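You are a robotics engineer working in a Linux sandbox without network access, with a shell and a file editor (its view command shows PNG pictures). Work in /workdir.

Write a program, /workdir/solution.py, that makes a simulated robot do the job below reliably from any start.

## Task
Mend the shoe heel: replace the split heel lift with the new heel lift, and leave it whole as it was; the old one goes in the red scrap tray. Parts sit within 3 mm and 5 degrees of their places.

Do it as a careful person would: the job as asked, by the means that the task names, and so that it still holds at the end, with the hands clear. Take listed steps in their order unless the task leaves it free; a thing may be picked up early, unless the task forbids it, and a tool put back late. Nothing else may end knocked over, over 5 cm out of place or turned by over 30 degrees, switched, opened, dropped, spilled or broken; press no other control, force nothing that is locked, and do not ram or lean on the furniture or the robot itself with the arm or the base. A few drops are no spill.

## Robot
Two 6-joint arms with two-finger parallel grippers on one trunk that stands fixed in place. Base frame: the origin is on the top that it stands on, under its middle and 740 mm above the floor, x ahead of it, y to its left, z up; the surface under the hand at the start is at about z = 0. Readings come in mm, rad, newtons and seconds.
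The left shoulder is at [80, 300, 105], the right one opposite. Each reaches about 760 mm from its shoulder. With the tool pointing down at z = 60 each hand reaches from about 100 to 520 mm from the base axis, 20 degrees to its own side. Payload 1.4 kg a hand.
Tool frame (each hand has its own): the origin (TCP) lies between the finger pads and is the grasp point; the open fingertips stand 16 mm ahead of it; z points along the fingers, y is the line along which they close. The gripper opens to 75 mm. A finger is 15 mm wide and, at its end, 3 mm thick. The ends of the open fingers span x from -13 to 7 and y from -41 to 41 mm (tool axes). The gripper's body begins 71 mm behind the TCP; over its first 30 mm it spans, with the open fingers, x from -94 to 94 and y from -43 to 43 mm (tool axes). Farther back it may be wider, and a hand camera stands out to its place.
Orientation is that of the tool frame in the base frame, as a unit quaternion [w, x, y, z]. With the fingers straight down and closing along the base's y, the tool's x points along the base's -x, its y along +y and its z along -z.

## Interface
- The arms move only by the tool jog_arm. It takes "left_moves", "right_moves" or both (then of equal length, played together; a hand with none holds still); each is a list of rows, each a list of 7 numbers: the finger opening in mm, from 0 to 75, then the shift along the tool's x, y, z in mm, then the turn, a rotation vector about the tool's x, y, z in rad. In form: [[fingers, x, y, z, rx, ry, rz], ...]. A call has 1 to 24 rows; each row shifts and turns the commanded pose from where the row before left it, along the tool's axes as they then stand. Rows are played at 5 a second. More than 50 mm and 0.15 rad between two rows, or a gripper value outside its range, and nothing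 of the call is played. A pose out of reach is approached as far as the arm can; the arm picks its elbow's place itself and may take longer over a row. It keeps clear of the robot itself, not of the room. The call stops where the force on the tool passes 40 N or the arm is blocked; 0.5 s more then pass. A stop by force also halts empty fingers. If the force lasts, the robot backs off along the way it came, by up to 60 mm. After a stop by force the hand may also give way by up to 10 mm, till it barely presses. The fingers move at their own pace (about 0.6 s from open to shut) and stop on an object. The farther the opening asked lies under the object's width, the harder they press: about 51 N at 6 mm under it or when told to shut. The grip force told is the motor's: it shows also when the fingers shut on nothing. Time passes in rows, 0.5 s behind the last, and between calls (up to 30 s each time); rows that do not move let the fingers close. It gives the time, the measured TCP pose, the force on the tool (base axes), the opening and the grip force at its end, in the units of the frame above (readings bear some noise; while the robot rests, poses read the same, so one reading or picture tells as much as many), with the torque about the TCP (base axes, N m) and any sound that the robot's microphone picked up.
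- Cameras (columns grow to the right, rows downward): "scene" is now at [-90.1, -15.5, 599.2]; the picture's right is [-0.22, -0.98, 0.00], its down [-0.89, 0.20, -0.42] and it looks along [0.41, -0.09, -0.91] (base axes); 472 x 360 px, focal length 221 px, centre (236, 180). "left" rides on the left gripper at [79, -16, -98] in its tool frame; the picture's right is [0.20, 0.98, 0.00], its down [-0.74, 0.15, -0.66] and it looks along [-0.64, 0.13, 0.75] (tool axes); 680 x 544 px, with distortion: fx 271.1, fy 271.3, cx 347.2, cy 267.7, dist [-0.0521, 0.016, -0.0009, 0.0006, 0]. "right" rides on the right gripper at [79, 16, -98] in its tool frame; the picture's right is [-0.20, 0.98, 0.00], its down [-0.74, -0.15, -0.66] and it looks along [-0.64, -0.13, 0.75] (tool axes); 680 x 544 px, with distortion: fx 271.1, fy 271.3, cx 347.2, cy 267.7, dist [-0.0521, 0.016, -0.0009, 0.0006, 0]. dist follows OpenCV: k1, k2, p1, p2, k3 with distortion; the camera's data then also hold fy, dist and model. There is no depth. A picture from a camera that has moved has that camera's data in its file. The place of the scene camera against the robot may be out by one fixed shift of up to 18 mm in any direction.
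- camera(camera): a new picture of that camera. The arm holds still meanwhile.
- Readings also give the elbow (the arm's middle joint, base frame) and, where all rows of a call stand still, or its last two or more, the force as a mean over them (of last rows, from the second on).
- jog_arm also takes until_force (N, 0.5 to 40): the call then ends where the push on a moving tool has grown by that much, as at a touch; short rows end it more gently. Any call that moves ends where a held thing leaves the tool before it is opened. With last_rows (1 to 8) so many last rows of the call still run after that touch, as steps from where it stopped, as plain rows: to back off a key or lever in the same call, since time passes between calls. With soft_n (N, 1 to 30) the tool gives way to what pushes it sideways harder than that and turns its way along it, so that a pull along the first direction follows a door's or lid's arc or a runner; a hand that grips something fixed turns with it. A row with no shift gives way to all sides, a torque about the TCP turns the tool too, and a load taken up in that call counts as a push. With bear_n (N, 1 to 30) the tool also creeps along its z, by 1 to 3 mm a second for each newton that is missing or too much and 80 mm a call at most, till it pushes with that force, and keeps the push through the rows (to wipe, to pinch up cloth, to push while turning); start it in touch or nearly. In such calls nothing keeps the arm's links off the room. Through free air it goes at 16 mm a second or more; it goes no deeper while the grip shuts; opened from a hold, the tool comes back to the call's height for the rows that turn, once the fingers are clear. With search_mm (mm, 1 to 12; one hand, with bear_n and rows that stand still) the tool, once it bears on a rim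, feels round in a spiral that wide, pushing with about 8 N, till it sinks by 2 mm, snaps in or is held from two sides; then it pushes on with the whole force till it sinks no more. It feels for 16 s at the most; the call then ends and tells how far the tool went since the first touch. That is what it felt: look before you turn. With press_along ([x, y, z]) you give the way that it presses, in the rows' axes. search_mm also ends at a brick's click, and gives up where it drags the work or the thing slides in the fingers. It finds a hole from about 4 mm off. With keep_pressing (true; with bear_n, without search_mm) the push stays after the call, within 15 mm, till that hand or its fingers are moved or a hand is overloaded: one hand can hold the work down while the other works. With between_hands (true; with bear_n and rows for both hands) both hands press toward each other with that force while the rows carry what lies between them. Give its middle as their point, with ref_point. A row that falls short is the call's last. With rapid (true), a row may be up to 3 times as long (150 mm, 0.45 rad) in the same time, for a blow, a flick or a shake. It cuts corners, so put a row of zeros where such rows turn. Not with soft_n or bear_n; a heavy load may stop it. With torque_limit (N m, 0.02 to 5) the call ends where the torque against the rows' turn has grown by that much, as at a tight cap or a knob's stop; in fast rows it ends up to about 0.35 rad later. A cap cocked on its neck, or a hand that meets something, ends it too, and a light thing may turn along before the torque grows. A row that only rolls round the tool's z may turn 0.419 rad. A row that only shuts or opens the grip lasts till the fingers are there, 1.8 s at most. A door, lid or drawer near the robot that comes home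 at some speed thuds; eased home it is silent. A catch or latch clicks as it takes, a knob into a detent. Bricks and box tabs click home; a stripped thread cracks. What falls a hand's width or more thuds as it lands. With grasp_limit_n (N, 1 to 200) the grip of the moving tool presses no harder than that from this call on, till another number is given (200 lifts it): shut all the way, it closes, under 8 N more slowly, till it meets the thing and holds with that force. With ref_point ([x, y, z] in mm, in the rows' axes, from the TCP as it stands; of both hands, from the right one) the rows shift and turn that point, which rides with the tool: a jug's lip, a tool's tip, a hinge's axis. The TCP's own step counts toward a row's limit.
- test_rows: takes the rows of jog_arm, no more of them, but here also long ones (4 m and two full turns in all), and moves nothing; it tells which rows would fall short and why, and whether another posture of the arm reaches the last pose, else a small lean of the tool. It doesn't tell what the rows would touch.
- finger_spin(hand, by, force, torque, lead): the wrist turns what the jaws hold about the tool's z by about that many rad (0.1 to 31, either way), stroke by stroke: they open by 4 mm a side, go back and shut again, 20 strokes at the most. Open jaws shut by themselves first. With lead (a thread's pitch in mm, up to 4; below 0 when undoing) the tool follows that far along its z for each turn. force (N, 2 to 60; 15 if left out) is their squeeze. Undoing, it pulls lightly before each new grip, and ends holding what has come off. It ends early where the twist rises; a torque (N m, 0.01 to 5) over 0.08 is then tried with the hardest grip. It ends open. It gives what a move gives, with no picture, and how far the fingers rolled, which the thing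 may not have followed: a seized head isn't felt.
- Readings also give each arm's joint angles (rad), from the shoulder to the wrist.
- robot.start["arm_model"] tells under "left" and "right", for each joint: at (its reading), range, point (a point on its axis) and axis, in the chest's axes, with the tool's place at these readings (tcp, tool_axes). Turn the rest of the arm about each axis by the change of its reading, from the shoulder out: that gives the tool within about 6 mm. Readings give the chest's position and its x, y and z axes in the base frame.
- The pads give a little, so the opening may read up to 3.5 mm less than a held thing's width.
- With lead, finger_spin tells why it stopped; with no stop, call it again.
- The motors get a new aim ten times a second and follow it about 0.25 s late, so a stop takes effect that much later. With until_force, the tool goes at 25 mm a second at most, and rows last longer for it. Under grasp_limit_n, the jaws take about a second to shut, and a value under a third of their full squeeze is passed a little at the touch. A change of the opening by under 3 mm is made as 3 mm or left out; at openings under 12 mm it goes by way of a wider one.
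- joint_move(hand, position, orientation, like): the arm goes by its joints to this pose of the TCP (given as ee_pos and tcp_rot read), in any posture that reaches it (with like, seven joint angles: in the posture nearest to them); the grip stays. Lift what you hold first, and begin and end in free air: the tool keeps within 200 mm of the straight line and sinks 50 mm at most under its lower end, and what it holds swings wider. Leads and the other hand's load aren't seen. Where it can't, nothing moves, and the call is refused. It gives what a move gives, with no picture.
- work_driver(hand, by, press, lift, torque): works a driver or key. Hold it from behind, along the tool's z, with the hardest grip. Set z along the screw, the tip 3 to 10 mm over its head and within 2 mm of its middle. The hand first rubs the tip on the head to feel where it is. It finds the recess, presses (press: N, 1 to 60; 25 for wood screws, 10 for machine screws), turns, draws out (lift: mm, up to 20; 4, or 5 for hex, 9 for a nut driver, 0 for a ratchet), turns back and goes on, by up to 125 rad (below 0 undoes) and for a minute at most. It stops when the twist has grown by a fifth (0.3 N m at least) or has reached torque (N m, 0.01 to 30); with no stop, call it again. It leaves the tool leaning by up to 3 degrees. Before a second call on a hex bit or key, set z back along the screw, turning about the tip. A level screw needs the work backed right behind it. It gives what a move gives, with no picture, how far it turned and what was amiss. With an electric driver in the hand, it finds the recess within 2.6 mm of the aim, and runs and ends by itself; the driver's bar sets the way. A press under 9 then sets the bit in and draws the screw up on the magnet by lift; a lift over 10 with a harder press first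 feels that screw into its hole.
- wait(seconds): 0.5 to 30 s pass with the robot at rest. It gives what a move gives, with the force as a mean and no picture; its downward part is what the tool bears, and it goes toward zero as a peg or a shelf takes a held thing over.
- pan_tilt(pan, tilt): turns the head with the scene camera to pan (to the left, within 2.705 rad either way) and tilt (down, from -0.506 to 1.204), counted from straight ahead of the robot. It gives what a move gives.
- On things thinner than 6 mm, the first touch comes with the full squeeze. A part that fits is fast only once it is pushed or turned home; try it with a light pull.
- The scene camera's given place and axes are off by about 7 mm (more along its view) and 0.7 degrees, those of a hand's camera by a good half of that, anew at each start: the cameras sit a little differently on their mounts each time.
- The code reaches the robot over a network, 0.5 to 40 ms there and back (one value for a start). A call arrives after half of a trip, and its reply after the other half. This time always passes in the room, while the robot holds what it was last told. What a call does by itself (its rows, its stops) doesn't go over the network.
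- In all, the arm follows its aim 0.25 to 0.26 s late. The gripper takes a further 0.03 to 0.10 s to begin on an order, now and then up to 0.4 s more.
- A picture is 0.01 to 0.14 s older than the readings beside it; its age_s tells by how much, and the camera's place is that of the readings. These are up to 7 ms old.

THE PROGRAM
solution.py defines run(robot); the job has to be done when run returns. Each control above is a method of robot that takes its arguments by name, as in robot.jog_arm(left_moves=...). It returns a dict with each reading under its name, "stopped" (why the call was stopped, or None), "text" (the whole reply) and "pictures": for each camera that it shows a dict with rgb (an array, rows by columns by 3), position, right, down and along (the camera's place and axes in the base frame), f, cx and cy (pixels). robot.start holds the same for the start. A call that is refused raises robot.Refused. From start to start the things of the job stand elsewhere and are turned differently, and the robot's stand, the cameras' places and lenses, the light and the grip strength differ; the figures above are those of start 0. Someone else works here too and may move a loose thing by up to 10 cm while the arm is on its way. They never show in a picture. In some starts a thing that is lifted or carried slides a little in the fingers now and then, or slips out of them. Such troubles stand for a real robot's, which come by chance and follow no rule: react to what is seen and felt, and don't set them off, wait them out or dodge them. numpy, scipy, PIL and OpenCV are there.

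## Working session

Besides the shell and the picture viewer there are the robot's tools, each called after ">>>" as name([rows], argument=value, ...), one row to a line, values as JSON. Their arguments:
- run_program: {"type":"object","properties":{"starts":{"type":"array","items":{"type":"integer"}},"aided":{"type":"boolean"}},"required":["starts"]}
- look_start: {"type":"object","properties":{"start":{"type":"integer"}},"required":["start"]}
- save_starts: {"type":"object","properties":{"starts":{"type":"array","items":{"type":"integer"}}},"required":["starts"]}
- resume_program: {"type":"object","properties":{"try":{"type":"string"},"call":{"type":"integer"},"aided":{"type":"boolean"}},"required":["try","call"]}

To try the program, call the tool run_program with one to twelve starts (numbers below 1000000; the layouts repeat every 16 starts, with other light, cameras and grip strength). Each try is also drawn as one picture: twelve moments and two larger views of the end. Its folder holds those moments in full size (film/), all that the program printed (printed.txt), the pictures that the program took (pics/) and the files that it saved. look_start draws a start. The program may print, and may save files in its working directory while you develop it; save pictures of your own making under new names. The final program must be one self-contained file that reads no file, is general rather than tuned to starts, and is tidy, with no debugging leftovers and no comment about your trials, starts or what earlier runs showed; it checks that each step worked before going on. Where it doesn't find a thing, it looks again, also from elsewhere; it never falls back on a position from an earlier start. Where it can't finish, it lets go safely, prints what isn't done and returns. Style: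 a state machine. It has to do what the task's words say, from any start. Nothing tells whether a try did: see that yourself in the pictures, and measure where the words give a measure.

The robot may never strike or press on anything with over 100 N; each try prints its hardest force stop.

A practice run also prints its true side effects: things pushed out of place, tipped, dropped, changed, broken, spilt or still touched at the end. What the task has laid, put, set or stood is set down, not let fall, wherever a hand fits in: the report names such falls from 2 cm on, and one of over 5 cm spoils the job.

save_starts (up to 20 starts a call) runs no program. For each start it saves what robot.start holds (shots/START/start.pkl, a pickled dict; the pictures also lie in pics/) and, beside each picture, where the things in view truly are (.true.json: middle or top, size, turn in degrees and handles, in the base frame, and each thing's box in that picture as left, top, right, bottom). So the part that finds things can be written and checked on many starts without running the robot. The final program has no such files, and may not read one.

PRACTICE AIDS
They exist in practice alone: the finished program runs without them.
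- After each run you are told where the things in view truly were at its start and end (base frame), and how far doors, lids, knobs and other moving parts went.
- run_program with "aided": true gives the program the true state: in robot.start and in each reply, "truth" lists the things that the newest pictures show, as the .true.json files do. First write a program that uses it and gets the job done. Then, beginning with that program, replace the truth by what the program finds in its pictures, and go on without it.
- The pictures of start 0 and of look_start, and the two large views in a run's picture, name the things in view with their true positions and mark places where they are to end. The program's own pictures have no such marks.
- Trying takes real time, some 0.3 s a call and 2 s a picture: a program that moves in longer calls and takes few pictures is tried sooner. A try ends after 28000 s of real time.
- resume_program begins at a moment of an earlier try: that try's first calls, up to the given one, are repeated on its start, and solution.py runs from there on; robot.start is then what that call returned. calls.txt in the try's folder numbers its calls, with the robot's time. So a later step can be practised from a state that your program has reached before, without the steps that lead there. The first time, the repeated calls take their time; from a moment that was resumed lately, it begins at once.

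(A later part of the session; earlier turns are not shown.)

```bash
cd /workdir && cat src/f_hand.py
```

```text
# ---------------------------------------------------------------- the hands

LOW_THINGS = 30.0  # height of what may lie anywhere on the table
SAFE_GAP = 22.0  # room that a travelling hand keeps
HAND_SHADE = 1.0  # how much the hand's shadow may darken a tint


class World:
    """What is known of the things on the table."""

    def __init__(self):
        self.stack = list(WORN)
        self.lying = {}  # loose parts and their poses
        self.lost = {}  # parts that are not where they should be, and where they were last
        self.standing = None  # where a lost part seems to stand on its edge
        self.upturned = None  # the tip, while its holes face up
        self.tray = None
        self.scrapped = False
        self.fixed = [Block(np.eye(4), (0, 0, 0), (0, 0, 700), 45.0)]

    def doubt(self, part):
        """Count a lying part as lost until it is seen again; gives its last pose."""
        self.lost[part] = self.lying[part][:3, 3]
        return self.lying.pop(part)

    def on_shoe(self, part):
        return part in self.lying and self.lying[part][2, 3] > SEAT_Z / 2

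    def covers(self, upper, lower):
        if upper not in self.lying or lower not in self.lying:
            return False
        shift = carry(self.lying[upper], centre_of(upper)) - carry(self.lying[lower], centre_of(lower))
        return np.linalg.norm(shift[:2]) < 52 and shift[2] > 3

    def is_vacant(self, pose):
        """Whether a part could lie at a pose: nothing else is known to be there."""
        return (clearance(pose[:3, 3], self.fixed) > 0
                and all(size(gap(other, pose), 7, 20 * DEG) > 1 for other in self.lying.values()))

    def accept_scrap(self):
        """Count the split lift as scrapped if it lies flat in the tray; tells whether it does."""
        pose = self.lying.get(SPLIT)
        if pose is not None and tilt(pose) < 12 * DEG:
            self.scrapped = np.abs(carry(inverse(self.tray) @ pose, centre_of(SPLIT)))[:2].max() < 42
        if self.scrapped:
            del self.lying[SPLIT]
        return self.scrapped


class Hand(Arm):
    """An arm with its camera and the part that it holds."""

    def __init__(self, robot, side, world):
        super().__init__(robot, side)
        self.world = world
        self.outward = 1 if side == 'left' else -1
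        self.mount = MOUNTS[side]
        self.stand = self.at_heel = None
        self.held = self.in_hand = None
        self.resting = False
        world.fixed.append(Block(frame(self.chain.foot), (0, 0, 0), (0, 0, 160), 55.0))

    # ---- seeing

    def calibrate(self, picture):
        """Find how the camera sits from where it sees the open fingers."""
        fit = fit_model(Shot(picture), finger_model(self.side, WIDE), inverse(MOUNTS[self.side]), spread(4, 0.4), 20)
        if scores(fit, 0.7):
            self.mount = inverse(fit.pose)
        return scores(fit, 0.7)

    def look(self, measure=True):
        """A picture without the gripper; the pose of a held part is measured anew and the part left out too."""
        picture = self.robot.camera(camera=self.side)['pictures'][self.side]
        shot, back = Shot(picture, self.tool @ self.mount, HAND_SHADE), inverse(self.mount)
        opening = self.reading('opening')
        shot.cover(carry(back, corners_of((-45, -60, -110), (25, 60, -62))))
        if self.held:
            if measure:
                self.see_held(shot)
            shot.cover(carry(back @ self.in_hand, outline_of(self.held)))
        for side, outline in finger_outlines(self.side, opening):
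            root = corners_of((-36, opening / 2, -66), (10, opening / 2 + 25, -66)) * [1, side, 1]
            shot.cover(carry(back, np.vstack([outline, root])))
        return shot

    def see_held(self, shot):
        """Measure how the part sits in the fingers; rubber is as much narrower as they squash it."""
        part, across = self.held, self.in_hand[1, :3]
        full = part.width if abs(across[1]) > 0.7 else part.length
        squash = np.eye(3) - np.outer(across, across) * max(1 - (self.reading('opening') + PAD_GIVE) / full, 0)
        model = part_model(part, squash=squash)
        fit = fit_model(shot, model, inverse(self.mount) @ self.in_hand, spread(3, 4), 12)
        if not scores(fit, 0.8):
            swung = [inverse(self.mount) @ frame(Z * 12, Y * angle * DEG) @ frame(-Z * 12) @ self.in_hand
                     for angle in (-30, -15, 0, 15, 30)]
            other = best_of(fit_model(shot, model, pose, spread(6, 8), 24) for pose in swung)
            fit = other if fit is None or scores(other, fit.score + 0.06) else fit
        if not scores(fit, 0.6):
            raise Trouble(f'the {part.name} does not show in the fingers')
        self.in_hand = self.mount @ fit.pose

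    def see_stand(self, shot, stack, least=0.68, whole=False, search=False):
        """Measure where the stand is. It is level, so a view of the whole also tells how the hand is really turned."""
        sigma, reach = (spread(4.5, [2.5, 2.5, 2]), 20) if whole else (spread(2.5, [0.4, 0.4, 2]), 12)
        fit = fit_model(shot, stand_model(stack), inverse(shot.pose) @ self.stand, sigma, reach)
        if search and not scores(fit, 0.9):
            fit = best_of([fit, sight_stand(shot, stack, self.stand[:3, 3], 90)])
        if not scores(fit, least) or fit.count < 60:
            return False
        if whole:
            self.trim(shot.pose @ fit.pose, SEAT_Z)
            shot.pose = self.tool @ self.mount
        seen = shot.pose @ fit.pose
        self.stand = level(seen, seen[2, 3])
        return True

    def see_part(self, shot, part, near):
        """The pose of a part that should lie close to a known pose, or None."""
        fit = fit_model(shot, part_model(part), inverse(shot.pose) @ near, spread(4, 4), 16)
        if not scores(fit, 0.65) or tint_error(shot.top_tint(part, fit.pose), part, shot.shade) > 1:
            return None
        pose = shot.pose @ fit.pose
        return pose if fit.score > 0.75 or size(gap(near, pose), 5, 5 * DEG) < 1 else None

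    # ---- finding the way

    def obstacles(self, goal=None):
        """What the hand keeps clear of, but for a part that it goes for and what that part lies on."""
        world = self.world
        blocks = world.fixed + [Block(pose, (0, 0, 0), (0, 0, part.height), 36.0) for part, pose in world.lying.items()
                                if part != goal and not world.covers(goal, part)]
        if self.stand is not None:
            blocks += tray_blocks(world.tray) + heel_blocks(self.stand, world.stack)
            blocks += [] if world.on_shoe(goal) else shoe_blocks(self.stand)
        return blocks

    def points(self):
        points = gripper_points(self.side, self.reading('opening'))
        return np.vstack([points, carry(self.in_hand, outline_of(self.held))]) if self.held else points

    def room_at(self, pose, points, goal=None):
        """How clear of everything the hand keeps on its way straight down to a pose; below 0 out of reach."""
        if self.chain.solve(pose) is None or self.chain.solve(raised(pose, 40)) is None:
            return -np.inf
        return clearance(carry(pose, points) + np.arange(0, 130, 15)[:, None, None] * Z, self.obstacles(goal))

    def over(self, pose, height):
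        """A pose straight above another, leaning as far as the arm needs to get there."""
        return self.chain.pose(self.chain.nearest(raised(pose, max(height - pose[2, 3], 0))))

    def above(self, pose, rise):
        return self.over(pose, pose[2, 3] + rise)

    def around(self, radius, bearing, height, pitch):
        """A pose by its distance and bearing from the arm's foot, facing away from it."""
        place = self.chain.foot + [radius * np.cos(bearing), radius * np.sin(bearing), height]
        return pointing_down(place, bearing, pitch)

    def crossing(self, postures):
        """Postures in small steps through the given ones, and the hand's points at each."""
        steps = [joints for a, b in zip(postures, postures[1:])
                 for joints in np.linspace(a, b, int(np.abs(b - a).max() / 0.06) + 2)]
        return steps, np.array([carry(self.chain.pose(joints), self.points()) for joints in steps])

    def headroom(self, points):
        return min(clearance(points, self.obstacles()), points[..., 2].min() - LOW_THINGS)

    def safe_crossing(self, start, end):
        """Postures from above one posture to above another, no higher than it takes to keep clear of everything."""
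        ends, ways = [(self.chain.pose(joints), joints) for joints in (start, end)], []
        for height, draw_in in [(height, False) for height in (0, 85, 120, 155, 190, 215)] + [(190, True), (215, True)]:
            with suppress(NoWay):
                first, last = (self.posture(self.over(pose, height), joints) for pose, joints in ends)
                inner = [self.around(260, self.chain.bearing(pose[:3, 3]), height, 20 * DEG) for pose, _ in ends]
                way = [first, *(self.posture(pose, self.chain.home) for pose in inner if draw_in), last]
                ways.append((self.headroom(self.crossing(way)[1]), way))
                if ways[-1][0] > SAFE_GAP:
                    break
        room, way = max(ways, key=lambda pair: pair[0], default=(-np.inf, None))
        if room < 3:
            raise NoWay(f'the {self.side} hand has no clear way')
        return way

    def lowered(self, way, start, end):
        """The same crossing let down wherever it has room to spare, so that a load has not far to fall."""
        steps, points = self.crossing(way)
        poses, spare = [self.chain.pose(joints) for joints in steps], np.zeros(len(steps))
        for _ in range(8):
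            spare += [max(self.headroom(some - drop * Z) - SAFE_GAP, 0) for some, drop in zip(points, spare)]
        for k, joints in ((0, start), (-1, end)):
            spare[k] = min(spare[k], max(poses[k][2, 3] - self.chain.pose(joints)[2, 3], 0))
        drops = uniform_filter1d(minimum_filter1d(spare, 3), 3)
        return [self.chain.nearest(raised(pose, -drop), joints, 0.0) for pose, drop, joints in zip(poses, drops, steps)]

    def travel(self, goal):
        """Go up, across and down to a pose."""
        start, end = self.joints, self.posture(goal, self.chain.seed(goal))
        way = self.safe_crossing(start, end)
        if self.held:
            way = self.lowered(way, start, end)
        up, down = self.line(start, self.chain.pose(way[0]), 30), self.line(end, self.chain.pose(way[-1]), 30)
        way = up + way[1:-1] + down[::-1] + [end]
        self.resting = False
        self.follow([b for a, b in zip([start] + way, way) if np.abs(b - a).max() > 0.002] or [end])
        if size(gap(self.tool, goal), 25, 15 * DEG) > 1:
            raise Trouble(f'the {self.side} hand was held back on its way')

    def rest(self):
        if not self.resting:
            self.travel(self.around(280, self.outward * 105 * DEG, 185, 15 * DEG))
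            self.resting = True

    def viewpoint(self, place, distances):
        """A free pose from which the camera sees a place past the shoe."""
        bearing, points = self.chain.bearing(place), self.points()
        for distance, turn, pitch in product(distances, (0, 35, -35, 70, -70, 100, -100), (5, 20, -10, 35)):
            pose = pointing_down(place, bearing + turn * DEG, pitch * DEG)
            pose = pose @ frame(-self.mount[:3, 3] - distance * np.array([-0.36, 0, 0.93]))
            ray = np.linspace(carry(pose, self.mount[:3, 3]), place, 16)[:-4]
            if (self.chain.solve(pose) is not None and clearance(carry(pose, points), self.obstacles()) > 25
                    and clearance(ray, shoe_blocks(self.stand)) > 15):
                return pose
        raise NoWay(f'the {self.side} camera cannot see the place')

    # ---- handling

    def send(self, steps, **options):
        super().send(steps, **options)
        if self.held and self.reading('opening') < self.held.width - 10:
            part, self.held, self.aim = self.held, None, None
            self.world.stack = [other for other in self.world.stack if other != part]
            self.world.lost[part] = carry(self.tool @ self.in_hand, centre_of(part) * X)
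            raise Trouble(f'the {part.name} slipped out of the fingers')

    def close_on(self, part, pose):
        self.grip(0.0)
        if not -5 < self.reading('opening') - part.width < 0.6:
            raise Trouble(f'the fingers did not close on the {part.name}')
        self.held, self.in_hand = part, inverse(self.tool) @ pose

    def let_go(self, opening=WIDE):
        """Open the fingers and draw them up clear of the part."""
        self.ease()
        self.world.lying[self.held], self.held = self.tool @ self.in_hand, None
        self.grip(opening)
        self.glide(self.above(self.tool, 35))

    def withdraw(self, height):
        """Lift the shut fingers off what they touch, and open them."""
        self.glide(self.over(self.tool, height), free=False)
        self.grip(WIDE)

    def push_down(self, depth, stride=5.0):
        """Aim so far straight down; gives how far the hand stayed above that."""
        goal = raised(self.tool, -depth)
        self.glide(goal, stride, free=False)
        return self.tool[2, 3] - goal[2, 3]

    def bear_down(self, shifts, force, **options):
        """Make shifts, given in the base frame, while pushing straight down with a force."""
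        axes = self.tool[:3, :3]
        self.aim = None
        steps = [np.r_[shift @ axes, 0, 0, 0] for shift in shifts]
        self.send(steps, bear_n=force, press_along=(-Z @ axes).tolist(), **options)
        self.relax()

    def press(self, force):
        """Push straight down, harder step by step, until there is a click or the force is reached."""
        start = self.tool
        for depth in range(8, 80, 7):
            if 'snap' in self.sounds or self.push() > force:
                break
            self.glide(raised(start, -depth), 5, free=False)
        self.ease()

    def touch_down(self, most):
        """Lower the hand until something bears it."""
        lowest = self.tool[2, 3] - most
        while self.push_down(12) < 6:
            if self.tool[2, 3] < lowest:
                raise Trouble(f'nothing bears the {self.side} hand')

    def lower(self, pose):
        """Lower the held part on to a pose until something bears it."""
        goal = pose @ inverse(self.in_hand)
        self.travel(raised(goal, 45))
        self.look()
        goal = pose @ inverse(self.in_hand)
        self.glide(raised(goal, 5), 10, free=False)
        self.touch_down(30)

    def swing_over(self, way):
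        """Draw a part that stands on its edge along, in a grip so light that it swings over, and let go."""
        try:
            self.bear_down([0 * way] * 3 + [4 * way] * 15, 6, grasp_limit_n=10)
            self.let_go()
        finally:
            self.send(np.zeros((1, 6)), grasp_limit_n=200)
```

```bash
cd /workdir && sed -n 1,300p src/g_job.py
```

```text
# ---------------------------------------------------------------- the job

WORKPLACE = np.array([280.0, 0.0, 0.0])
HEAD_VIEWS = [((0.3, 1.15), (-0.3, 1.15)), ((0.45, 1.05), (-0.1, 1.05)), ((0.15, 1.2), (-0.55, 1.1))]
CLOSE_VIEW, WIDE_VIEW = (200, 260), (270, 230)  # distances of a hand camera from what it looks at
ENOUGH_ROOM, STROKE, MOST_STROKES = 10.0, 70.0, 3
OVER_PINS = frame([0.8, 0.3, PIN_TOP + 2.5])
MOST_REPEATS, MOST_STEPS = 5, 120  # of one and the same failure, and of steps in all

Grip = namedtuple('Grip', 'merit room hand turn pose')
Stroke = namedtuple('Stroke', 'merit hand pose way')


def best_way(ways):
    return max(ways, key=lambda way: way.merit, default=None)


class Job:
    """The state machine: each state does one step, checks it and returns the next state."""

    def __init__(self, robot):
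        self.robot, self.world = robot, World()
        self.left, self.right = self.hands = [Hand(robot, side, self.world) for side in ('left', 'right')]
        self.pressed = self.clicked = False
        self.tried = Counter()
        self.head_views = cycle(HEAD_VIEWS)

    def run(self):
        state, steps, failures = self.survey, 0, Counter()
        while state and steps < MOST_STEPS and max(failures.values(), default=0) < MOST_REPEATS:
            steps += 1
            try:
                state = state()
            except (Trouble, self.robot.Refused) as trouble:
                print(f'{state.__name__}: {trouble}')
                failures[str(trouble)] += 1
                state = self.recover
        if state:
            self.give_up()

    # ---- what is to be done

    def holder(self):
        return next((hand for hand in self.hands if hand.held), None)

    def owner(self, part):
        """The hand that brings a part to where it belongs."""
        return self.right if part == SPLIT else self.left

    def due(self):
        """The part whose turn it is."""
        stack = self.world.stack
        if stack != MENDED[:len(stack)]:
            return stack[-1]
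        if not self.world.scrapped:
            return SPLIT
        return MENDED[len(stack)] if len(stack) < len(MENDED) else None

    def wanted(self):
        """The part to deal with now: one that is lost, one that has fallen in the way, or the one that is due."""
        world, due = self.world, self.due()
        in_the_way = [part for part in world.lying if world.on_shoe(part) or world.covers(part, due)]
        return [*world.lost, *in_the_way, due][0]

    def use(self, hand):
        for other in self.hands:
            if other is not hand:
                other.rest()
        return hand

    def seat_for(self, hand, layer):
        return hand.stand @ frame(Z * height_of(self.world.stack[:layer]))

    def tray_pose(self, hand, in_hand):
        """A pose for the old lift in the tray at which the hand can hold it, or None."""
        points = gripper_points(hand.side, SPLIT.width)
        way = hand.chain.bearing(self.world.tray[:3, 3]) + np.pi - heading(inverse(in_hand))
        for turn in np.array([0, 45, -45, 90, -90]) * DEG:
            pose = frame(self.world.tray[:3, 3] + Z * TRAY_FLOOR, Z * (way + turn)) @ frame(-centre_of(SPLIT) * X)
            if hand.room_at(pose @ inverse(in_hand), points) > 10:
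                return pose
        return None

    def can_deliver(self, hand, part, in_hand, spare=0.0):
        """Whether a hand that holds a part like this can put it where it belongs."""
        if part == SPLIT:
            return self.tray_pose(hand, in_hand) is not None
        grip = inverse(in_hand)
        if part == self.world.upturned:
            return size(gap(grip, turning_grip()), 8, 8 * DEG) < 1
        return (hand is self.left and finger_room(in_hand) > -1 and -5 * DEG < np.arcsin(grip[0, 2]) < 32 * DEG
                and abs(wrapped(heading(grip) - np.pi)) < 20 * DEG
                and all(hand.chain.solve(raised(hand.stand @ grip, height)) is not None
                        for height in (0, PIN_TOP + 18 + spare)))

    def grips_for(self, hand, part, pose, direct=False):
        """Ways to grip a lying part, the best first: room round the hand counts, and not having to regrip."""
        points, grips = gripper_points(hand.side, WIDE), []
        turns, pitches = ((0,), (15, 20, 25)) if direct else ((0, 180, 90, -90), (15, 20, 10, 25, 5, 30, 0, -10, -20))
        ways = [(turn, pitch, grip_on(part, turn * DEG, pitch * DEG)) for turn, pitch in product(turns, pitches)]
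        for turn, pitch, grip in ways + [(0, -25, turning_grip())] * (part == self.world.upturned):
            room = hand.room_at(pose @ grip, points, part)
            if room > 2:
                delivers = room > ENOUGH_ROOM and self.can_deliver(hand, part, inverse(grip), 15)
                merit = min(room, 14) + 7 * delivers + 5 * (hand is self.owner(part)) - 0.1 * abs(pitch - 15)
                merit -= 2 * (turn % 180 != 0) + 5 * self.tried[part, hand.side, turn]
                if delivers or not direct:
                    grips.append(Grip(merit, room, hand, turn, grip))
        return sorted(grips, key=lambda grip: -grip.merit)

    def strokes_for(self, part, tracks):
        """Ways to move the shut fingers along tracks, each a start and a direction, that lead into the open."""
        blocks = self.left.obstacles(part)
        for start, way in tracks:
            rooms = [clearance((start + share * STROKE * way) * (X + Y) + 3 * Z, blocks) for share in (0, 0.3, 0.6, 1)]
            if min(rooms[1:]) < min(rooms[0] + 5, 35):
                continue
            openness = min(clearance(start + STROKE * way + 60 * Z, blocks), 100)
            for hand, turn, pitch in product(self.hands, np.arange(-120, 121, 30) * DEG, (-20, -5, 10, 25)):
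                points = gripper_points(hand.side, 0.0)
                tool = touch_on(start, hand.chain.bearing(start) + turn, pitch * DEG)
                room = hand.room_at(tool, points, part)
                if room > 5 and hand.room_at(frame(STROKE * way) @ tool, points, part) > 5:
                    yield Stroke(min(room, 20) + 0.3 * openness - 0.05 * abs(pitch - 10) - abs(turn), hand, tool, way)

    def scene_shots(self):
        """Head pictures of the left and the right side with the arms out of the way, each time from another angle."""
        for hand in self.hands:
            hand.rest()
        shots = []
        for pan, dip in next(self.head_views):
            self.robot.pan_tilt(pan=pan, tilt=dip)
            shots.append(Shot(self.robot.camera(camera='scene')['pictures']['scene']))
        return shots

    # ---- states

    def survey(self):
        """Find the stand, the tray, the leaflet and the new lift."""
        for hand in self.hands:
            if not hand.calibrate(self.robot.start['pictures'][hand.side]):
                hand.rest()
                hand.calibrate(self.robot.camera(camera=hand.side)['pictures'][hand.side])
            if not hand.resting:
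                hand.glide(hand.around(280, hand.chain.bearing(hand.tool[:3, 3]), 185, 15 * DEG), 30)
        shots = self.scene_shots()
        stands = [(sight_stand(shot, WORN, WORKPLACE, 400, True), shot) for shot in shots]
        stands = [level(shot.pose @ fit.pose, SEAT_Z) for fit, shot in stands if scores(fit, 0.82)]
        tray = sight_tray(shots[::-1], WORKPLACE, 600)
        if not stands or tray is None:
            raise Trouble('the shoe or the tray is not in sight')
        self.left.stand = self.right.stand = stands[0]
        self.world.tray = tray
        self.world.fixed += filter(None, [TopView(shots[0], WORKPLACE + 250 * X, 600, 5).leaflet()])
        found = sight_parts(shots[0], NEW, WORKPLACE, 450, True)
        if found and found[0][0] > 0.9:
            self.world.lying[NEW] = found[0][1]
        return self.choose

    def choose(self):
        hand, part = self.holder(), self.wanted()
        if self.world.tray is None:
            return self.survey
        if hand:
            if hand.held != part or not self.can_deliver(hand, part, hand.in_hand):
                return self.park
            return self.scrap if part == SPLIT else self.turn_over if part == self.world.upturned else self.put_on
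        if part is None:
            return self.finish if self.clicked else self.take_off if self.pressed else self.press_home
        if part in self.world.stack:
            return self.take_off
        return self.pick_up if part in self.world.lying else self.search

    def take_off(self):
        """Grip the top part of the heel by its sides and draw it off the pins."""
        stack = self.world.stack
        part, layer = stack[-1], len(stack) - 1
        hand = self.use(self.owner(part))
        turn = 0.0 if hand is self.left else np.pi
        grips = [grip_on(part, turn, pitch * DEG, STACK_GRIP_ROOM[part]) for pitch in (15, 18, 21, 24, 27, 30)]
        grip = next((grip for grip in grips
                     if hand.chain.solve(raised(self.seat_for(hand, layer) @ grip, 50)) is not None), grips[-1])

        def goal(**how):
            self.check_heel(hand, **how)
            return self.seat_for(hand, layer) @ grip

        hand.grip(WIDE)
        hand.travel(hand.over(self.seat_for(hand, layer) @ grip, 195))
        hand.glide(raised(goal(least=0.75, whole=True, search=True), 22))
        self.home_in(hand, goal, [3.0, 2.0, 1.3])
        hand.at_heel = hand.chain.offset, hand.stand
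        hand.close_on(part, self.seat_for(hand, layer))
        start = hand.tool
        clear = PIN_TOP - height_of(stack[:layer]) + 8
        for pull in (clear + 8, clear + 30, clear + 55):
            hand.glide(hand.above(start, pull), 6, free=False)
            if hand.tool[2, 3] - start[2, 3] > clear:
                break
        else:
            raise Trouble(f'the {part.name} does not come off')
        stack.pop()
        self.pressed = self.clicked = False
        hand.glide(hand.over(start, 190))
        self.check_heel(hand)
        return self.choose

    def check_heel(self, hand, **how):
        if not hand.see_stand(hand.look(), self.world.stack, **how):
            raise Trouble('the heel does not look as it should')

    def home_in(self, hand, goal, within):
        """Come down on a goal that is measured anew each time, until the hand is close enough to it."""
        target = goal()
        for attempt in range(8):
            hand.approach(target)
            target = goal()
            miss = np.abs((hand.tool - target)[:3, 3] @ hand.stand[:3, :3]) / within
            if max(*miss, size(gap(hand.tool, target), 9, 2 * DEG)) < 1 + max(attempt - 2, 0) * 0.25:
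                return
        raise Trouble('the hand does not get close enough')

    def bare_places(self, hand, radius, bearings):
        """Places on the table with nothing near them, as a hand's camera finds them, the roomiest first."""
        for bearing in np.array(bearings) * DEG * hand.outward:
            hand.travel(hand.around(radius, bearing, 185, 15 * DEG))
            view = TopView(hand.look(), hand.tool[:3, 3] * [1, 1, 0], 200, 2.0)
            room, places = view.room()[::6, ::6].ravel(), view.places[::6, ::6].reshape(-1, 3)
            merit = np.minimum(room, 62) - 0.05 * np.linalg.norm(places - hand.tool[:3, 3] * [1, 1, 0], axis=1)
            yield from [places[k] for k in np.argsort(-merit) if room[k] > 50][:40]

    def park(self):
        """Set the held part down on bare table, turned so that it can be taken from there to where it belongs."""
        hand = self.use(self.holder())
        part, owner = hand.held, self.owner(hand.held)
        radius, bearings = (280, (65, 95, 35, 0, -30)) if hand is owner else (340, (-45, -70, -25))
        for place in self.bare_places(hand, radius, bearings):
            for turn in np.array([0, 30, -30, 60, -60, 90, -90]) * DEG:
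                pose = frame(place, Z * (owner.chain.bearing(place) + turn))
                if (hand.room_at(pose @ inverse(hand.in_hand), gripper_points(hand.side, WIDE)) > 20
                        and self.grips_for(owner, part, pose, direct=True)):
                    hand.lower(pose)
                    hand.let_go()
                    return self.choose
        raise Trouble(f'there is no room to set the {part.name} down')

    def turn_over(self):
        """Stand the upturned tip on its round edge and lay it over on to its holes."""
        hand = self.use(self.holder())
        for place in self.bare_places(hand, 380, (65, 95, 35, 0, -30)):
            way = frame(place, Z * hand.chain.bearing(place))
            pose = way @ frame([30, 0, TIP.length - FRONT], -Y * 82 * DEG)
            if hand.room_at(pose @ inverse(hand.in_hand), gripper_points(hand.side, WIDE)) > 20:
                hand.lower(pose)
                hand.swing_over(-way[:3, 0])
                self.world.lying[TIP] = way @ frame(-25 * X)
                return self.choose
        raise Trouble('there is no room to turn the tip over')

    def scrap(self):
        """Lay the split lift in the tray."""
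        hand = self.use(self.holder())
        for attempt in range(3):
            above = hand.over(self.tray_pose(hand, hand.in_hand) @ inverse(hand.in_hand), 170)
            hand.travel(above)
            tray = sight_tray([hand.look()], self.world.tray[:3, 3], 260)
            if tray is None:
                tray = sight_tray(self.scene_shots()[::-1], WORKPLACE, 600)
                self.world.tray = self.world.tray if tray is None else tray
                raise Trouble('the tray is not where it was')
            moved, self.world.tray = np.linalg.norm(tray[:3, 3] - self.world.tray[:3, 3]), tray
            if not self.can_deliver(hand, SPLIT, hand.in_hand):
                return self.choose
            if moved < 25:
                break
        hand.lower(self.tray_pose(hand, hand.in_hand))
        hand.let_go(SPLIT.width + 10)
        hand.glide(hand.over(hand.tool, 130))
        hand.grip(WIDE)
        self.confirm(hand, hand.look(), SPLIT)
        if not self.world.accept_scrap():
            raise Trouble('the split lift does not lie flat in the tray')
        return self.choose

    def note(self, hand, shot, part, pose):
        """Take note of where a picture shows a part, on the pins or lying loose, and of the tray if it is near."""
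        world, tray = self.world, sight_tray([shot], pose[:3, 3], 200)
        world.lost.pop(part, None)
        if tray is not None and np.linalg.norm((tray - pose)[:2, 3]) < 90:
            world.tray = tray
        if size(gap(self.seat_for(hand, len(world.stack)), pose), 4, 7 * DEG) < 1:
            world.stack.append(part)
        else:
            world.lying[part] = pose

    def confirm(self, hand, shot, part):
        """Check that a part lies where the hand has left it; if not, it is lost."""
        seen = hand.see_part(shot, part, self.world.doubt(part))
        if seen is None:
            raise Trouble(f'the {part.name} is not where it was put')
```

```bash
cd /workdir && sed -n 300,560p src/g_job.py; cat dev_hook.py tmp/flip_hook.py tmp/drop_hook.py lg2.sh
```

```text
            raise Trouble(f'the {part.name} is not where it was put')
        self.note(hand, shot, part, seen)

    def leads(self, part):
        """Likely places for a part: on the shoe, where it was last, where the head sees it, and beside the shoe."""
        stand, last = self.left.stand, self.world.lost.get(part)
        upon = carry(stand, [[0, 0, PIN_TOP - 6], [0, 0, height_of(self.world.stack)], [75, 0, 0], [150, 0, 25]])
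        beside = carry(raised(stand, -SEAT_Z), [[20, 90, 0], [-70, 70, 0], [140, 90, 0], [20, -90, 0], [-90, 0, 0]])
        near = [] if last is None else [last * (X + Y) + 90 * way for way in (0 * X, X, -X, Y, -Y)]
        if last is not None:
            yield from (place for place in upon if np.linalg.norm((place - last)[:2]) < 60)
            yield near[0]
        found = [(score, pose[:3, 3]) for shot in self.scene_shots()
                 for score, pose in sight_parts(shot, part, WORKPLACE, 500, True)
                 if clearance(pose[:3, 3], self.world.fixed) > 35]
        found.sort(key=lambda pair: -pair[0])
        clear = [place for score, place in found if score > 0.9][:2]
        vague = [place for score, place in found if 0.75 < score <= 0.9][:3]
        yield from (*clear, *near, *beside, *vague, *upon)

    def search(self):
        """Look for the wanted part, lying or on its edge: first at likely places, then all round."""
        part = self.wanted()
        hands = sorted(self.hands, key=lambda hand: hand is not self.owner(part))
        all_round = [hand.around(radius, hand.outward * bearing * DEG, 0, 0)[:3, 3]
                     for hand, radius, bearing in product(hands, (220, 380), (-60, -20, 20, 60, 100))]
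        for places, distances in ((self.leads(part), CLOSE_VIEW), (all_round, WIDE_VIEW)):
            views = self.track_down(part, places, distances)
            if part in self.world.lying or part in self.world.stack:
                return self.choose
            self.world.standing = find_standing(views, part) if self.tried[part, 'topple'] < MOST_STROKES else None
            if self.world.standing is not None:
                return self.topple
        raise Trouble(f'the {part.name} is nowhere to be seen')

    def track_down(self, part, places, distances=CLOSE_VIEW):
        """Look at places, and closer at what resembles a part there, until it is found; gives the views taken."""
        views = []
        for lead in places:
            pending = [lead]
            while pending:
                place = pending.pop(0)
                if any(np.linalg.norm((place - other) / [40, 40, 10]) < 1 for other, _ in views):
                    continue
                hand, shot = self.inspect(part, place, distances if place is lead else CLOSE_VIEW)
                views.append((place, shot))
                for score, pose in sight_parts(shot, part, place, 170) if shot else ():
                    if score < part.clarity or not self.world.is_vacant(pose):
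                        continue
                    if score > 0.9 or np.linalg.norm((pose[:3, 3] - place)[:2]) < 45:
                        self.note(hand, shot, part, pose)
                        if part == TIP:
                            self.world.upturned = TIP if shows_holes(shot, TIP, pose) else None
                        return views
                    pending.append(pose[:3, 3])
        return views

    def inspect(self, part, place, distances):
        """The handier hand that can see a place, and its picture."""
        def detour(hand):
            return np.linalg.norm(place - hand.chain.foot) - 150 * (hand is self.owner(part))

        for hand in sorted(self.hands, key=detour):
            try:
                viewpoint = hand.viewpoint(place, distances)
                self.use(hand).travel(viewpoint)
            except NoWay:
                continue
            except Trouble as trouble:
                print(f'inspect: {trouble}')
                self.recover()
                continue
            shot = hand.look()
            hand.see_stand(shot, self.world.stack, least=0.84, whole=True)
            return hand, shot
        return None, None

    def locate(self, hand, part):
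        """Measure anew where a part lies that the hand is coming down on."""
        shot, last = hand.look(), self.world.lying[part]
        pose = hand.see_part(shot, part, last)
        if pose is None:
            found = [pose for score, pose in sight_parts(shot, part, last[:3, 3], 50) if score > part.clarity]
            if not found or size(gap(found[0], last), 30, 15 * DEG) > 1:
                raise Trouble(f'the {part.name} is not where it was')
            pose = found[0]
        self.world.lying[part] = pose
        return pose

    def pick_up(self):
        """Look at the wanted part where it lies, and grip it."""
        part, lying = self.wanted(), self.world.lying
        self.track_down(part, [self.world.doubt(part)[:3, 3]])
        if part not in lying:
            return self.choose
        grip = best_way(grip for hand in self.hands for grip in self.grips_for(hand, part, lying[part]))
        cramped = grip is None or grip.room < ENOUGH_ROOM or grip.merit < 5
        if cramped and part == SPLIT and self.world.accept_scrap():
            return self.choose
        if cramped and not self.world.on_shoe(part) and self.tried[part, 'drag'] < MOST_STROKES:
            return self.draw_out
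        if grip is None:
            raise Trouble(f'no hand can get at the {part.name}')
        hand = self.use(grip.hand)
        self.tried[part, hand.side, grip.turn] += 1
        hand.travel(hand.above(lying[part] @ grip.pose, 48))
        hand.glide(raised(self.locate(hand, part) @ grip.pose, 18))
        self.home_in(hand, lambda: self.locate(hand, part) @ grip.pose, [2.5, 2.5, 2.0])
        hand.close_on(part, lying[part])
        self.tried.clear()
        del lying[part]
        hand.glide(hand.above(hand.tool, 40))
        hand.look()
        return self.choose

    def draw_out(self):
        """Lay the shut fingers on a part that lies too cramped for a grip, and drag it into the open."""
        part, lying = self.wanted(), self.world.lying
        top = carry(lying[part], centre_of(part) + Z * part.height / 2)
        stroke = best_way(self.strokes_for(part, ((top + 12 * turn[:3, 0], turn[:3, 0]) for turn in LYING[::2])))
        self.tried[part, 'drag'] += 1 if stroke else MOST_STROKES
        if stroke:
            hand, touch = self.use(stroke.hand), inverse(lying[part]) @ stroke.pose
            hand.grip(0.0)
            hand.travel(raised(stroke.pose, 45))
            hand.approach(raised(self.locate(hand, part) @ touch, 6))
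            hand.touch_down(20)
            hand.bear_down([stroke.way * STROKE / 12] * 12, 5)
            hand.withdraw(130)
            lying[part] = frame(STROKE * stroke.way) @ lying[part]
        return self.choose

    def topple(self):
        """Push over a part that stands on its edge, with the shut fingers high on its face."""
        part, middle, across = self.wanted(), self.world.standing[:3, 3], self.world.standing[:3, 0]
        tracks = [(middle + 12 * Z - way * STROKE / 2, way) for way in (across, -across)]
        stroke = best_way(self.strokes_for(part, tracks))
        self.tried[part, 'topple'] += 1 if stroke else MOST_STROKES
        if stroke:
            hand = self.use(stroke.hand)
            hand.grip(0.0)
            hand.travel(raised(stroke.pose, 45))
            hand.glide(stroke.pose)
            hand.glide(frame(STROKE * stroke.way) @ stroke.pose, 6)
            hand.withdraw(130)
            self.world.lost[part] = middle + 35 * stroke.way
        return self.choose

    def over_heel(self, hand, place):
        """Bring the left hand high over the heel, where it knows its way from taking the parts off."""
        hand.chain.offset, hand.stand = hand.at_heel
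        self.use(hand).travel(hand.over(hand.stand @ place, 195))
        self.check_heel(hand)

    def put_on(self):
        """Bring the held part's holes over the pins and push it down on to the stack."""
        hand, stack = self.left, self.world.stack
        part = hand.held

        def goal():
            self.check_heel(hand)
            return hand.stand @ OVER_PINS @ inverse(hand.in_hand)

        def height():
            hand.see_stand(hand.look(measure=False), stack)
            return gap(hand.stand, hand.tool @ hand.in_hand)[2]

        self.over_heel(hand, inverse(hand.in_hand))
        if not self.can_deliver(hand, part, hand.in_hand):
            return self.choose
        self.home_in(hand, goal, [1.0, 1.0, 1.8])
        hand.sounds = ''
        hand.push_down(12, 1.5)
        above = height()
        if above > ON_PINS:
            hand.bear_down(np.zeros((2, 3)), 10, search_mm=4)
            above = height()
        if above > ON_PINS:
            raise Trouble(f'the {part.name} missed the pins')
        hand.push_down(max(above - height_of(stack), 0) + 8)
        if height() > height_of(stack) + 2.5:
            hand.press(15)
        self.clicked = part == TIP and 'snap' in hand.sounds
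        hand.let_go()
        shot = hand.look()
        hand.see_stand(shot, stack + [part])
        self.confirm(hand, shot, part)
        return self.choose

    def press_home(self):
        """Press on the middle of the tip with shut fingers until it clicks."""
        hand, touch = self.left, touch_on(Z * (height_of(MENDED) + 8), 0.0, 15 * DEG)

        def goal():
            self.check_heel(hand)
            return hand.stand @ touch

        self.over_heel(hand, touch)
        self.home_in(hand, goal, [2.0, 1.5, 3.0])
        hand.grip(0.0)
        hand.sounds = ''
        hand.touch_down(20)
        hand.press(32)
        self.pressed, self.clicked = True, 'snap' in hand.sounds
        hand.withdraw(195)
        if not self.clicked:
            raise Trouble('the tip did not click')
        return self.choose

    def recover(self):
        """Get the hands up and free after a step that failed."""
        for hand in self.hands:
            if not hand.resting:
                hand.relax()
                if hand.held in self.world.stack:
                    hand.held = None
                if not hand.held:
                    hand.grip(WIDE)
                hand.glide(hand.over(hand.tool, min(hand.tool[2, 3] + 45, 195)), free=False)
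        return self.choose

    def finish(self):
        """Look the heel over once more and take the hands away."""
        self.over_heel(self.left, grip_on(TIP, 0.0, 15 * DEG))
        for hand in self.hands:
            hand.rest()
        print('The heel is mended and the split lift lies in the tray.')

    def give_up(self):
        """Set down what is held, take the hands away and tell what is left to do."""
        for step in (self.recover, self.park, self.lay_down, self.recover, self.left.rest, self.right.rest):
            if self.holder() or step not in (self.park, self.lay_down):
                with suppress(Trouble, self.robot.Refused):
                    step()
        stack = self.world.stack
        done = {'take the split lift off the heel': SPLIT not in stack,
                'lay the split lift in the tray': self.world.scrapped,
                **{f'put the {part.name} on': stack[:k + 1] == MENDED[:k + 1] for k, part in enumerate(MENDED)},
                'press the tip home': self.clicked, 'check the mended heel': False}
        print('Not done: ' + '; '.join(step for step, is_done in done.items() if not is_done) + '.')

    def lay_down(self):
        """Lower what is held just where the hand is, and let go."""
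        hand = self.holder()
        hand.touch_down(250)
        hand.let_go()


def run(robot):
    Job(robot).run()


# ---- DEV
import re as _re, time as _time
np.set_printoptions(precision=1, suppress=True, linewidth=200)
VERBOSE = True
_log = []
def _p(*a):
    line = ' '.join(str(x) for x in a); _log.append(line)
class _Spy:
    def __init__(s, r): s.r = r; s.start = r.start; s.Refused = r.Refused; s.t = 0; s.n = 0; s.truth = {}
    def __getattr__(s, name):
        def call(**kw):
            rep = getattr(s.r, name)(**kw); s.t = rep.get('time', s.t); s.n += 1
            for t in rep.get('truth', []):
                if 'centre' in t: s.truth[t['name']] = t
            extra = {k: v for k, v in rep.items() if not _re.match(r'(left|right|chest|head|time|text|pictures|truth|age|stops)', k) and v}
            h = kw.get('hand') or kw.get('camera') or next((k[:-6] for k in kw if k.endswith('_moves')), None)
            if name == 'camera': _p(f'   #{s.n} camera', h, extra or '')
            elif h: _p(f'   #{s.n} {s.t}', name, h, len(kw.get(h+'_moves', [])), rep[h+'_ee_pos'], 'F', rep.get(h+'_mean force', rep[h+'_ft_force']), 'T', rep[h+'_ft_torque'], 'g', rep[h+'_opening'], rep[h+'_grasp_force'], extra or '')
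            return rep
        return call
def _g(e): return f'{e[:3]} {e[3:]/DEG}'
def _wrap(cls, name, after):
    f = getattr(cls, name)
    def w(self, *a, **k):
        out = f(self, *a, **k); after(self, out, *a, **k); return out
    w.__name__ = name; setattr(cls, name, w)
_fit = fit_model; _last = []
def fit_model(*a, **k):
    f = _fit(*a, **k)
    if f: _last.append(f'{f.score:.2f}/{f.count}')
    return f
def _fits():
    s = ' '.join(_last[-7:]); _last.clear(); return s
_wrap(Hand, 'see_stand', lambda s, o, *a, **k: _p('      stand', o, _fits(), s.stand[:3, 3], round(heading(s.stand)/DEG, 1), 'off', s.chain.offset/DEG, ('held@stand ' + _g(gap(s.stand, s.tool@s.in_hand))) if s.held else ''))
_wrap(Hand, 'see_held', lambda s, o, *a: _p('      held', s.held.name, _fits(), 'tips', carry(inverse(s.in_hand), Z*16), 'rot', turn_of(inverse(s.in_hand)@inverse(pointing_down((0, 0, 0), 0)))/DEG, 'tint', [round(float(v), 2) for v in a[0].top_tint(s.held, inverse(s.mount)@s.in_hand)]))
_wrap(Hand, 'see_part', lambda s, o, *a: _p('      part', a[1].name, _fits(), None if o is None else (o[:3, 3], round(heading(o)/DEG), round(tilt(o)/DEG), np.round(a[0].top_tint(a[1], inverse(a[0].pose)@o), 2).tolist())))
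_wrap(Hand, 'approach', lambda s, o, g: _p('      approach err', (s.tool-g)[:3, 3]))
_wrap(Hand, 'push_down', lambda s, o, *a: _p('      push', a, round(o, 1), 'lag', (1e3*(s.chain.solve(s.aim, s.motors, -1)-s.motors)).round()))
_wrap(Job, 'inspect', lambda s, o, part, place, *a: _p('    inspect', part.name, place, o[0] and o[0].side))
_wrap(Job, 'track_down', lambda s, o, part, *a: _p('    tracked', part.name, len(o), s.world.lying[part][:3, 3] if part in s.world.lying else ''))
_sp = sight_parts
def sight_parts(shot, part, *a):
    out = _sp(shot, part, *a); _p('      sighted', _fits(), [(round(float(s), 2), p[:3, 3].round().tolist(), round(tilt(p)/DEG)) for s, p in out]); return out
_wrap(Job, 'grips_for', lambda s, o, h, part, pose, direct=False: direct or _p('    grips', h.side, [(round(float(m), 1), round(float(r)), t, round(np.arcsin(-g[2, 0])/DEG)) for m, r, _, t, g in o[:4]]))
def _state(name):
    f = getattr(Job, name)
    def w(self):
        part = self.holder().held if self.holder() else self.wanted()
        _save(self); _p(f'== {name} {part.name if part else ""} t={self.robot.t} #{self.robot.n}'); _seq.append(f'{name}:{part.name.split()[0] if part else ""}#{self.robot.n}')
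        try: return f(self)
        except Exception as e: _p('   !!', repr(e), _fits()); _seq[-1] += '!'; raise
    w.__name__ = name; setattr(Job, name, w)
_seq = []
for _n in ('survey', 'take_off', 'park', 'scrap', 'search', 'pick_up', 'put_on', 'press_home', 'recover', 'finish', 'turn_over', 'topple', 'draw_out', 'check'):
    if hasattr(Job, _n): _state(_n)
import pickle as _pk
_PARTS = {p.name: p for p in (TIP, SOUND, SPLIT, NEW)}
def _enc(x):
    if isinstance(x, Part): return ('#P', x.name)
    if isinstance(x, Block): return ('#B', tuple(x))
    if isinstance(x, dict): return ('#C' if isinstance(x, Counter) else '#D', [(_enc(k), _enc(v)) for k, v in x.items() if k not in ('pictures', 'truth')])
    if isinstance(x, (list, tuple, set)): return ('#' + type(x).__name__, [_enc(v) for v in x])
    return x
def _dec(x):
    if not isinstance(x, tuple): return x
    t, v = x
    if t == '#P': return _PARTS[v]
    if t == '#B': return Block(*v)
    if t in ('#D', '#C'): return (Counter if t == '#C' else dict)({_dec(k): _dec(w) for k, w in v})
    return {'#list': list, '#tuple': tuple, '#set': set}[t](_dec(w) for w in v)
_states = {}
def _own(o): return _enc({k: v for k, v in vars(o).items() if k not in ('robot', 'world', 'chain', 'left', 'right', 'hands', 'head_views', 'survey')})
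def _save(job): _states[job.robot.n] = _pk.dumps((_enc(job.robot.start), [_own(o) for o in (job, job.world, job.left, job.right, job.left.chain, job.right.chain)]))
RESUME = FIRST = None
def run(robot):
    spy = _Spy(robot)
    if RESUME:
        start, own = _pk.loads(RESUME[1]); spy.start = _dec(start); spy.n = RESUME[0]
    job = Job(spy)
    if RESUME:
        for o, d in zip((job, job.world, job.left, job.right, job.left.chain, job.right.chain), own): vars(o).update(_dec(d))
        job.survey = job.choose
    try: FIRST(job) if FIRST else job.run()
    finally:
        _pk.dump(_states, open('states.pkl', 'wb')); open('log.txt', 'w').write('\n'.join(_log)); print(' '.join(_seq))

_holes0 = shows_holes; _to = Job.turn_over; _flips = []
def shows_holes(shot, part, pose):
    fit = fit_model(shot, part_model(part._replace(holes=True)), inverse(shot.pose) @ pose, spread(2, 2), 3)
    _seq.append(f'(m{fit.marks:.2f})'); return _holes0(shot, part, pose) or not _flips
def turn_over(self):
    out = _to(self); _flips.append(1)
    t = self.robot.r.camera(camera='scene').get('truth', []) + self.robot.r.camera(camera='left').get('truth', []); self.robot.n += 2
    _seq.append(str([(np.round(x['centre'] - self.world.lying[TIP][:3, 3]).tolist(), x.get('tilt')) for x in t if x['name'] == TIP.name and 'centre' in x][:1])); return out
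Job.turn_over = turn_over
def FIRST(job):
    job.wanted = lambda: TIP
    job.survey(); job.take_off()
    job.park(); state = job.choose
    for k in range(24):
        try: state = state()
        except Trouble as t: print(t); state = job.recover
        if state.__name__ == 'put_on': print('READY'); break
    if job.holder(): job.park()
_own0 = _own
def _own(o): return _enc({k: v for k, v in vars(o).items() if k not in ('robot', 'world', 'chain', 'left', 'right', 'hands', 'head_views', 'survey', 'wanted')})

_send0 = Arm.send; _drop = {'rng': None, 'left': 4, 'rate': 0.012}
def _send(self, steps, **options):
    if _drop['rng'] is None: _drop['rng'] = np.random.default_rng(int(np.asarray(self.robot.start['pictures']['scene']['rgb'], np.int64).sum()) + self.robot.n)
    rng = _drop['rng']; moving = [k for k, s in enumerate(steps) if np.abs(s[:3]).sum() > 3]
    if self.held and not options and _drop['left'] and moving and self.held not in self.world.stack and self.tool[2, 3] > 45 and rng.random() < _drop['rate'] * len(moving):
        k = int(rng.choice(moving)); _drop['left'] -= 1
        rows = [[0.0 if i < k else 66.0, *map(float, s)] for i, s in enumerate(list(steps[:k + 2]))] + [[66.0] + [0.0] * 6] * 2
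        self.reply = self.robot.jog_arm(**{f'{self.side}_moves': rows[:24]})
        self.reply = self.robot.jog_arm(**{f'{self.side}_moves': [[0.0] * 7] * 5})
        self.aim = None
        t = self.robot.r.camera(camera='scene').get('truth', []) + self.robot.r.camera(camera=self.side).get('truth', []); self.robot.n += 2
        t = [(np.round(x['centre']).tolist(), round(x['yaw']), x.get('tilt')) for x in t if x['name'] == self.held.name and 'centre' in x][:1]
        _p('   DROP', self.held.name, self.tool[:3, 3], t); _seq.append(f'[DROP {self.tool[:3, 3].round()} -> {t}]')
        if self.reading('opening') > 20: raise Trouble('caught again')
        return
    _send0(self, steps, **options)
Arm.send = _send
#!/bin/bash
./lg.sh "$@" | grep -v "stand False" | sed -E 's/ T \[[^]]*\]//; s/ tint \[[^]]*\]//; s/(heel lift|heel tip)//; s/  +/ /g; s/array//'
```

>>> resume_program(try="033_start99", call=79, aided=true)

```text
start 99: the program ran to its end; ended at 1118 s after 497 calls; force stops 0; side effects: heel split was dropped, not set down; picture: runs/042_start99/film.png
truly, at the start (base frame, mm): new heel lift middle [187.0, 155.0, 6.0], turned -6.0 degrees; sound heel lift middle [250.0, 71.0, 120.0], turned -90.0 degrees; rubber heel tip middle [250.0, 70.0, 132.0], turned -90.0 degrees; split heel lift middle [250.0, 71.0, 108.0], turned -90.0 degrees; red scrap tray top [320.0, -300.0, 4.0], turned -90.0 degrees; red scrap tray middle [320.0, -300.0, 15.0], turned -90.0 degrees; narrow heel lift middle [312.0, 350.0, 22.0], turned 0.0 degrees; lift board middle [310.0, 300.0, 8.0], turned -90.0 degrees; leaflet middle [588.0, 236.0, 133.0], turned -81.0 degrees; mended loafer middle [578.0, -387.0, 44.0], turned -82.0 degrees; mended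 loafer middle [682.0, -373.0, 44.0], turned -82.0 degrees
truly, at the end (base frame, mm): new heel lift middle [187.0, 155.0, 6.0], turned -6.0 degrees; sound heel lift middle [282.0, 175.0, 11.0], turned -74.0 degrees; rubber heel tip middle [306.0, 447.0, 6.0], turned 22.0 degrees; red scrap tray top [320.0, -300.0, 4.0], turned -90.0 degrees; narrow heel lift middle [312.0, 350.0, 22.0], turned 0.0 degrees
search: the split heel lift is nowhere to be seen
search: the split heel lift is nowhere to be seen
search: the split heel lift is nowhere to be seen
search: the split heel lift is nowhere to be seen
search: the split heel lift is nowhere to be seen
Not done: lay the split lift in the tray; put the new heel lift on; put the sound heel lift on; put the rubber heel tip on; press the tip home; check the mended heel.
search:split#79 topple:split#127 search:split#127! recover:split#214 search:split#217! recover:split#304 search:split#307! recover:split#393 search:split#396! recover:split#481 search:split#484! recover:split#569 recover:split#572
```

```bash
cd /workdir && cat lg.sh; grep -n "==" runs/042_start99/log.txt | head -5; awk '/== search/{c++} c==1' runs/042_start99/log.txt | grep -v "stand False" | cut -c1-220 | tail -50; ls runs/042_start99/pics | head -40
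```

```text
#!/bin/bash
# lg.sh run from to
f=runs/$1/log.txt
sed -E -e 's/"[a-z]* joints allow[^]]*\],? ?//' -e "s/'stops so far': [^}]+//" -e 's/\{\}//' -e 's/([0-9]\.[0-9]{2})[0-9]{5,}/\1/g' -e 's/jog_arm //' $f | grep -v 'camera [a-z]* *$' | awk -v a=$2 -v b=$3 '{ if (match($0,/#[0-9]+/)) n=substr($0,RSTART+1,RLENGTH-1)+0; if (n>=a && n<=b) print }' | cut -c1-200
1:== search split heel lift t=0 #79
93:== topple split heel lift t=221.4 #127
94:== search split heel lift t=221.4 #127
285:== recover split heel lift t=420.6 #214
289:== search split heel lift t=424.2 #217
   #102 163.9 jog_arm left 22 [334.1, 145.9, 82.7] F [-0.16, -0.13, 1.4] T [0.0, 0.01, 0.02] g 75.0 0.2 
   #103 camera left 
      stand True 0.93/72 [248.9  72.2 101.9] -89.9 off [ 0.  -0.1 -0.1  0.9  1.8 -0.1] 
    inspect split heel lift [319.6 143.4  -0.5] left
      sighted 0.53/85 []
   #104 169.1 jog_arm left 22 [-9.4, 575.5, 185.5] F [-0.21, 0.19, -1.73] T [0.04, 0.04, -0.03] g 75.0 0.0 
   #105 174.6 jog_arm right 24 [391.2, -181.4, 188.0] F [-3.9, -2.0, -2.4] T [-0.02, -0.06, 0.0] g 74.5 0.1 
   #106 178.3 jog_arm right 16 [142.7, 79.3, 84.4] F [-0.6, -0.14, 0.31] T [-0.03, -0.01, 0.03] g 74.5 0.0 
   #107 camera right 
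      stand True 0.93/66 [255.3  70.  102.3] -89.7 off [ 0.   0.5  0.6 -0.4  2.  -0.1] 
    inspect split heel lift [160.1  52.5  -0.5] right
      sighted 0.52/83 0.53/75 0.51/84 0.57/82 []
   #108 184.0 jog_arm right 24 [349.5, -444.2, 198.5] F [2.6, -1.1, 1.7] T [-0.02, 0.02, 0.04] g 74.5 0.0 
   #109 187.9 jog_arm right 17 [-8.3, -570.8, 189.9] F [-0.72, -1.97, 1.5] T [0.04, -0.01, 0.02] g 74.5 0.1 
   #110 193.3 jog_arm left 24 [260.2, 180.1, 81.7] F [2.0, -0.7, 1.5] T [0.09, 0.03, 0.06] g 75.0 0.0 
   #111 194.2 jog_arm left 2 [261.5, 179.4, 81.6] F [1.87, -0.44, 0.68] T [0.07, 0.07, 0.03] g 75.0 0.2 
   #112 camera left 
    inspect split heel lift [249.5 163.   -0.5] left
      sighted 0.62/66 0.70/80 0.36/66 0.67/68 []
   #113 199.9 jog_arm left 24 [-8.0, 574.5, 181.2] F [0.4, -3.0, -2.3] T [0.03, -0.05, -0.05] g 75.0 0.0 
   #114 200.8 jog_arm left 2 [-7.8, 574.1, 181.1] F [0.73, -2.35, -2.3] T [0.04, 0.01, -0.02] g 75.0 0.1 
   #115 206.4 jog_arm right 24 [365.8, -141.7, 190.8] F [-2.3, -1.2, -1.7] T [0.01, -0.04, 0.02] g 74.5 0.0 
   #116 210.2 jog_arm right 16 [158.8, 62.5, 79.7] F [-0.39, 0.13, 0.89] T [-0.06, 0.02, 0.01] g 74.5 0.1 
   #117 camera right 
      stand True 0.84/128 [255.1  67.8 102. ] -89.6 off [ 0.   0.5  0.7 -0.3  2.1 -0.1] 
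    inspect split heel lift [215.9  75.3   0.4] right
      sighted 0.60/85 0.54/86 0.55/85 0.48/89 []
   #118 211.4 joint_move right 0 [158.5, 62.5, 80.0] F [0.6, 0.4, 0.1] T [0.04, -0.02, 0.01] g 74.5 0.0 
   #119 215.1 jog_arm right 16 [248.2, 49.0, 221.4] F [-1.89, -3.38, -2.86] T [0.06, -0.02, -0.03] g 74.5 0.0 
   #120 camera right 
    inspect split heel lift [250.   73.  126.5] right
      sighted 0.51/82 0.56/70 0.57/86 0.28/85 []
   #121 216.8 jog_arm right 4 [246.0, 48.5, 196.7] F [2.06, 3.12, 1.4] T [-0.01, -0.01, -0.02] g 74.5 0.0 
   #122 camera right 
      stand True 0.86/110 [257.5  68.6 101.8] -90.1 off [ 0.   0.3  0.3 -0.3  1.8 -0.1] 
    inspect split heel lift [250.   73.  101.5] right
      sighted 0.51/85 0.56/79 0.36/85 0.48/72 []
   #123 218.9 jog_arm right 6 [221.7, -61.7, 244.2] F [0.67, 1.41, 1.8] T [0.03, 0.0, -0.04] g 74.5 0.1 
   #124 camera right 
      stand True 0.88/129 [256.6  70.3 102.1] -89.9 off [ 0.   0.3  0.3 -0.7  1.2 -0. ] 
    inspect split heel lift [250.5  -2.  101.5] right
      sighted 0.44/82 0.60/86 0.33/85 0.39/86 []
   #125 219.9 joint_move right 0 [220.8, -61.2, 244.1] F [0.6, 0.6, -0.2] T [-0.02, 0.01, 0.0] g 74.5 0.1 
   #126 221.4 jog_arm right 5 [243.0, -106.5, 217.9] F [1.19, 1.27, 1.84] T [-0.02, 0.05, -0.02] g 74.5 0.0 
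   #127 camera right 
      stand True 0.91/115 [256.1  72.9 102.2] -89.9 off [ 0.   0.4  0.5 -1.3  0.7  0. ] 
    inspect split heel lift [250.9 -77.  126.5] right
      sighted 0.44/73 0.55/91 0.61/85 0.72/31 [(0.72, [104.0, 79.0, 131.0], 6)]
    tracked split heel lift 14 
== topple split heel lift t=221.4 #127
100_right.json
100_right.png
104_scene.json
104_scene.png
106_scene.json
106_scene.png
110_right.json
110_right.png
113_right.json
113_right.png
116_right.json
116_right.png
118_right.json
118_right.png
120_right.json
120_right.png
126_left.json
126_left.png
132_right.json
132_right.png
138_left.json
138_left.png
144_right.json
144_right.png
148_right.json
148_right.png
150_right.json
150_right.png
152_right.json
152_right.png
155_right.json
155_right.png
158_right.json
158_right.png
162_scene.json
162_scene.png
164_scene.json
164_scene.png
167_right.json
167_right.png
```

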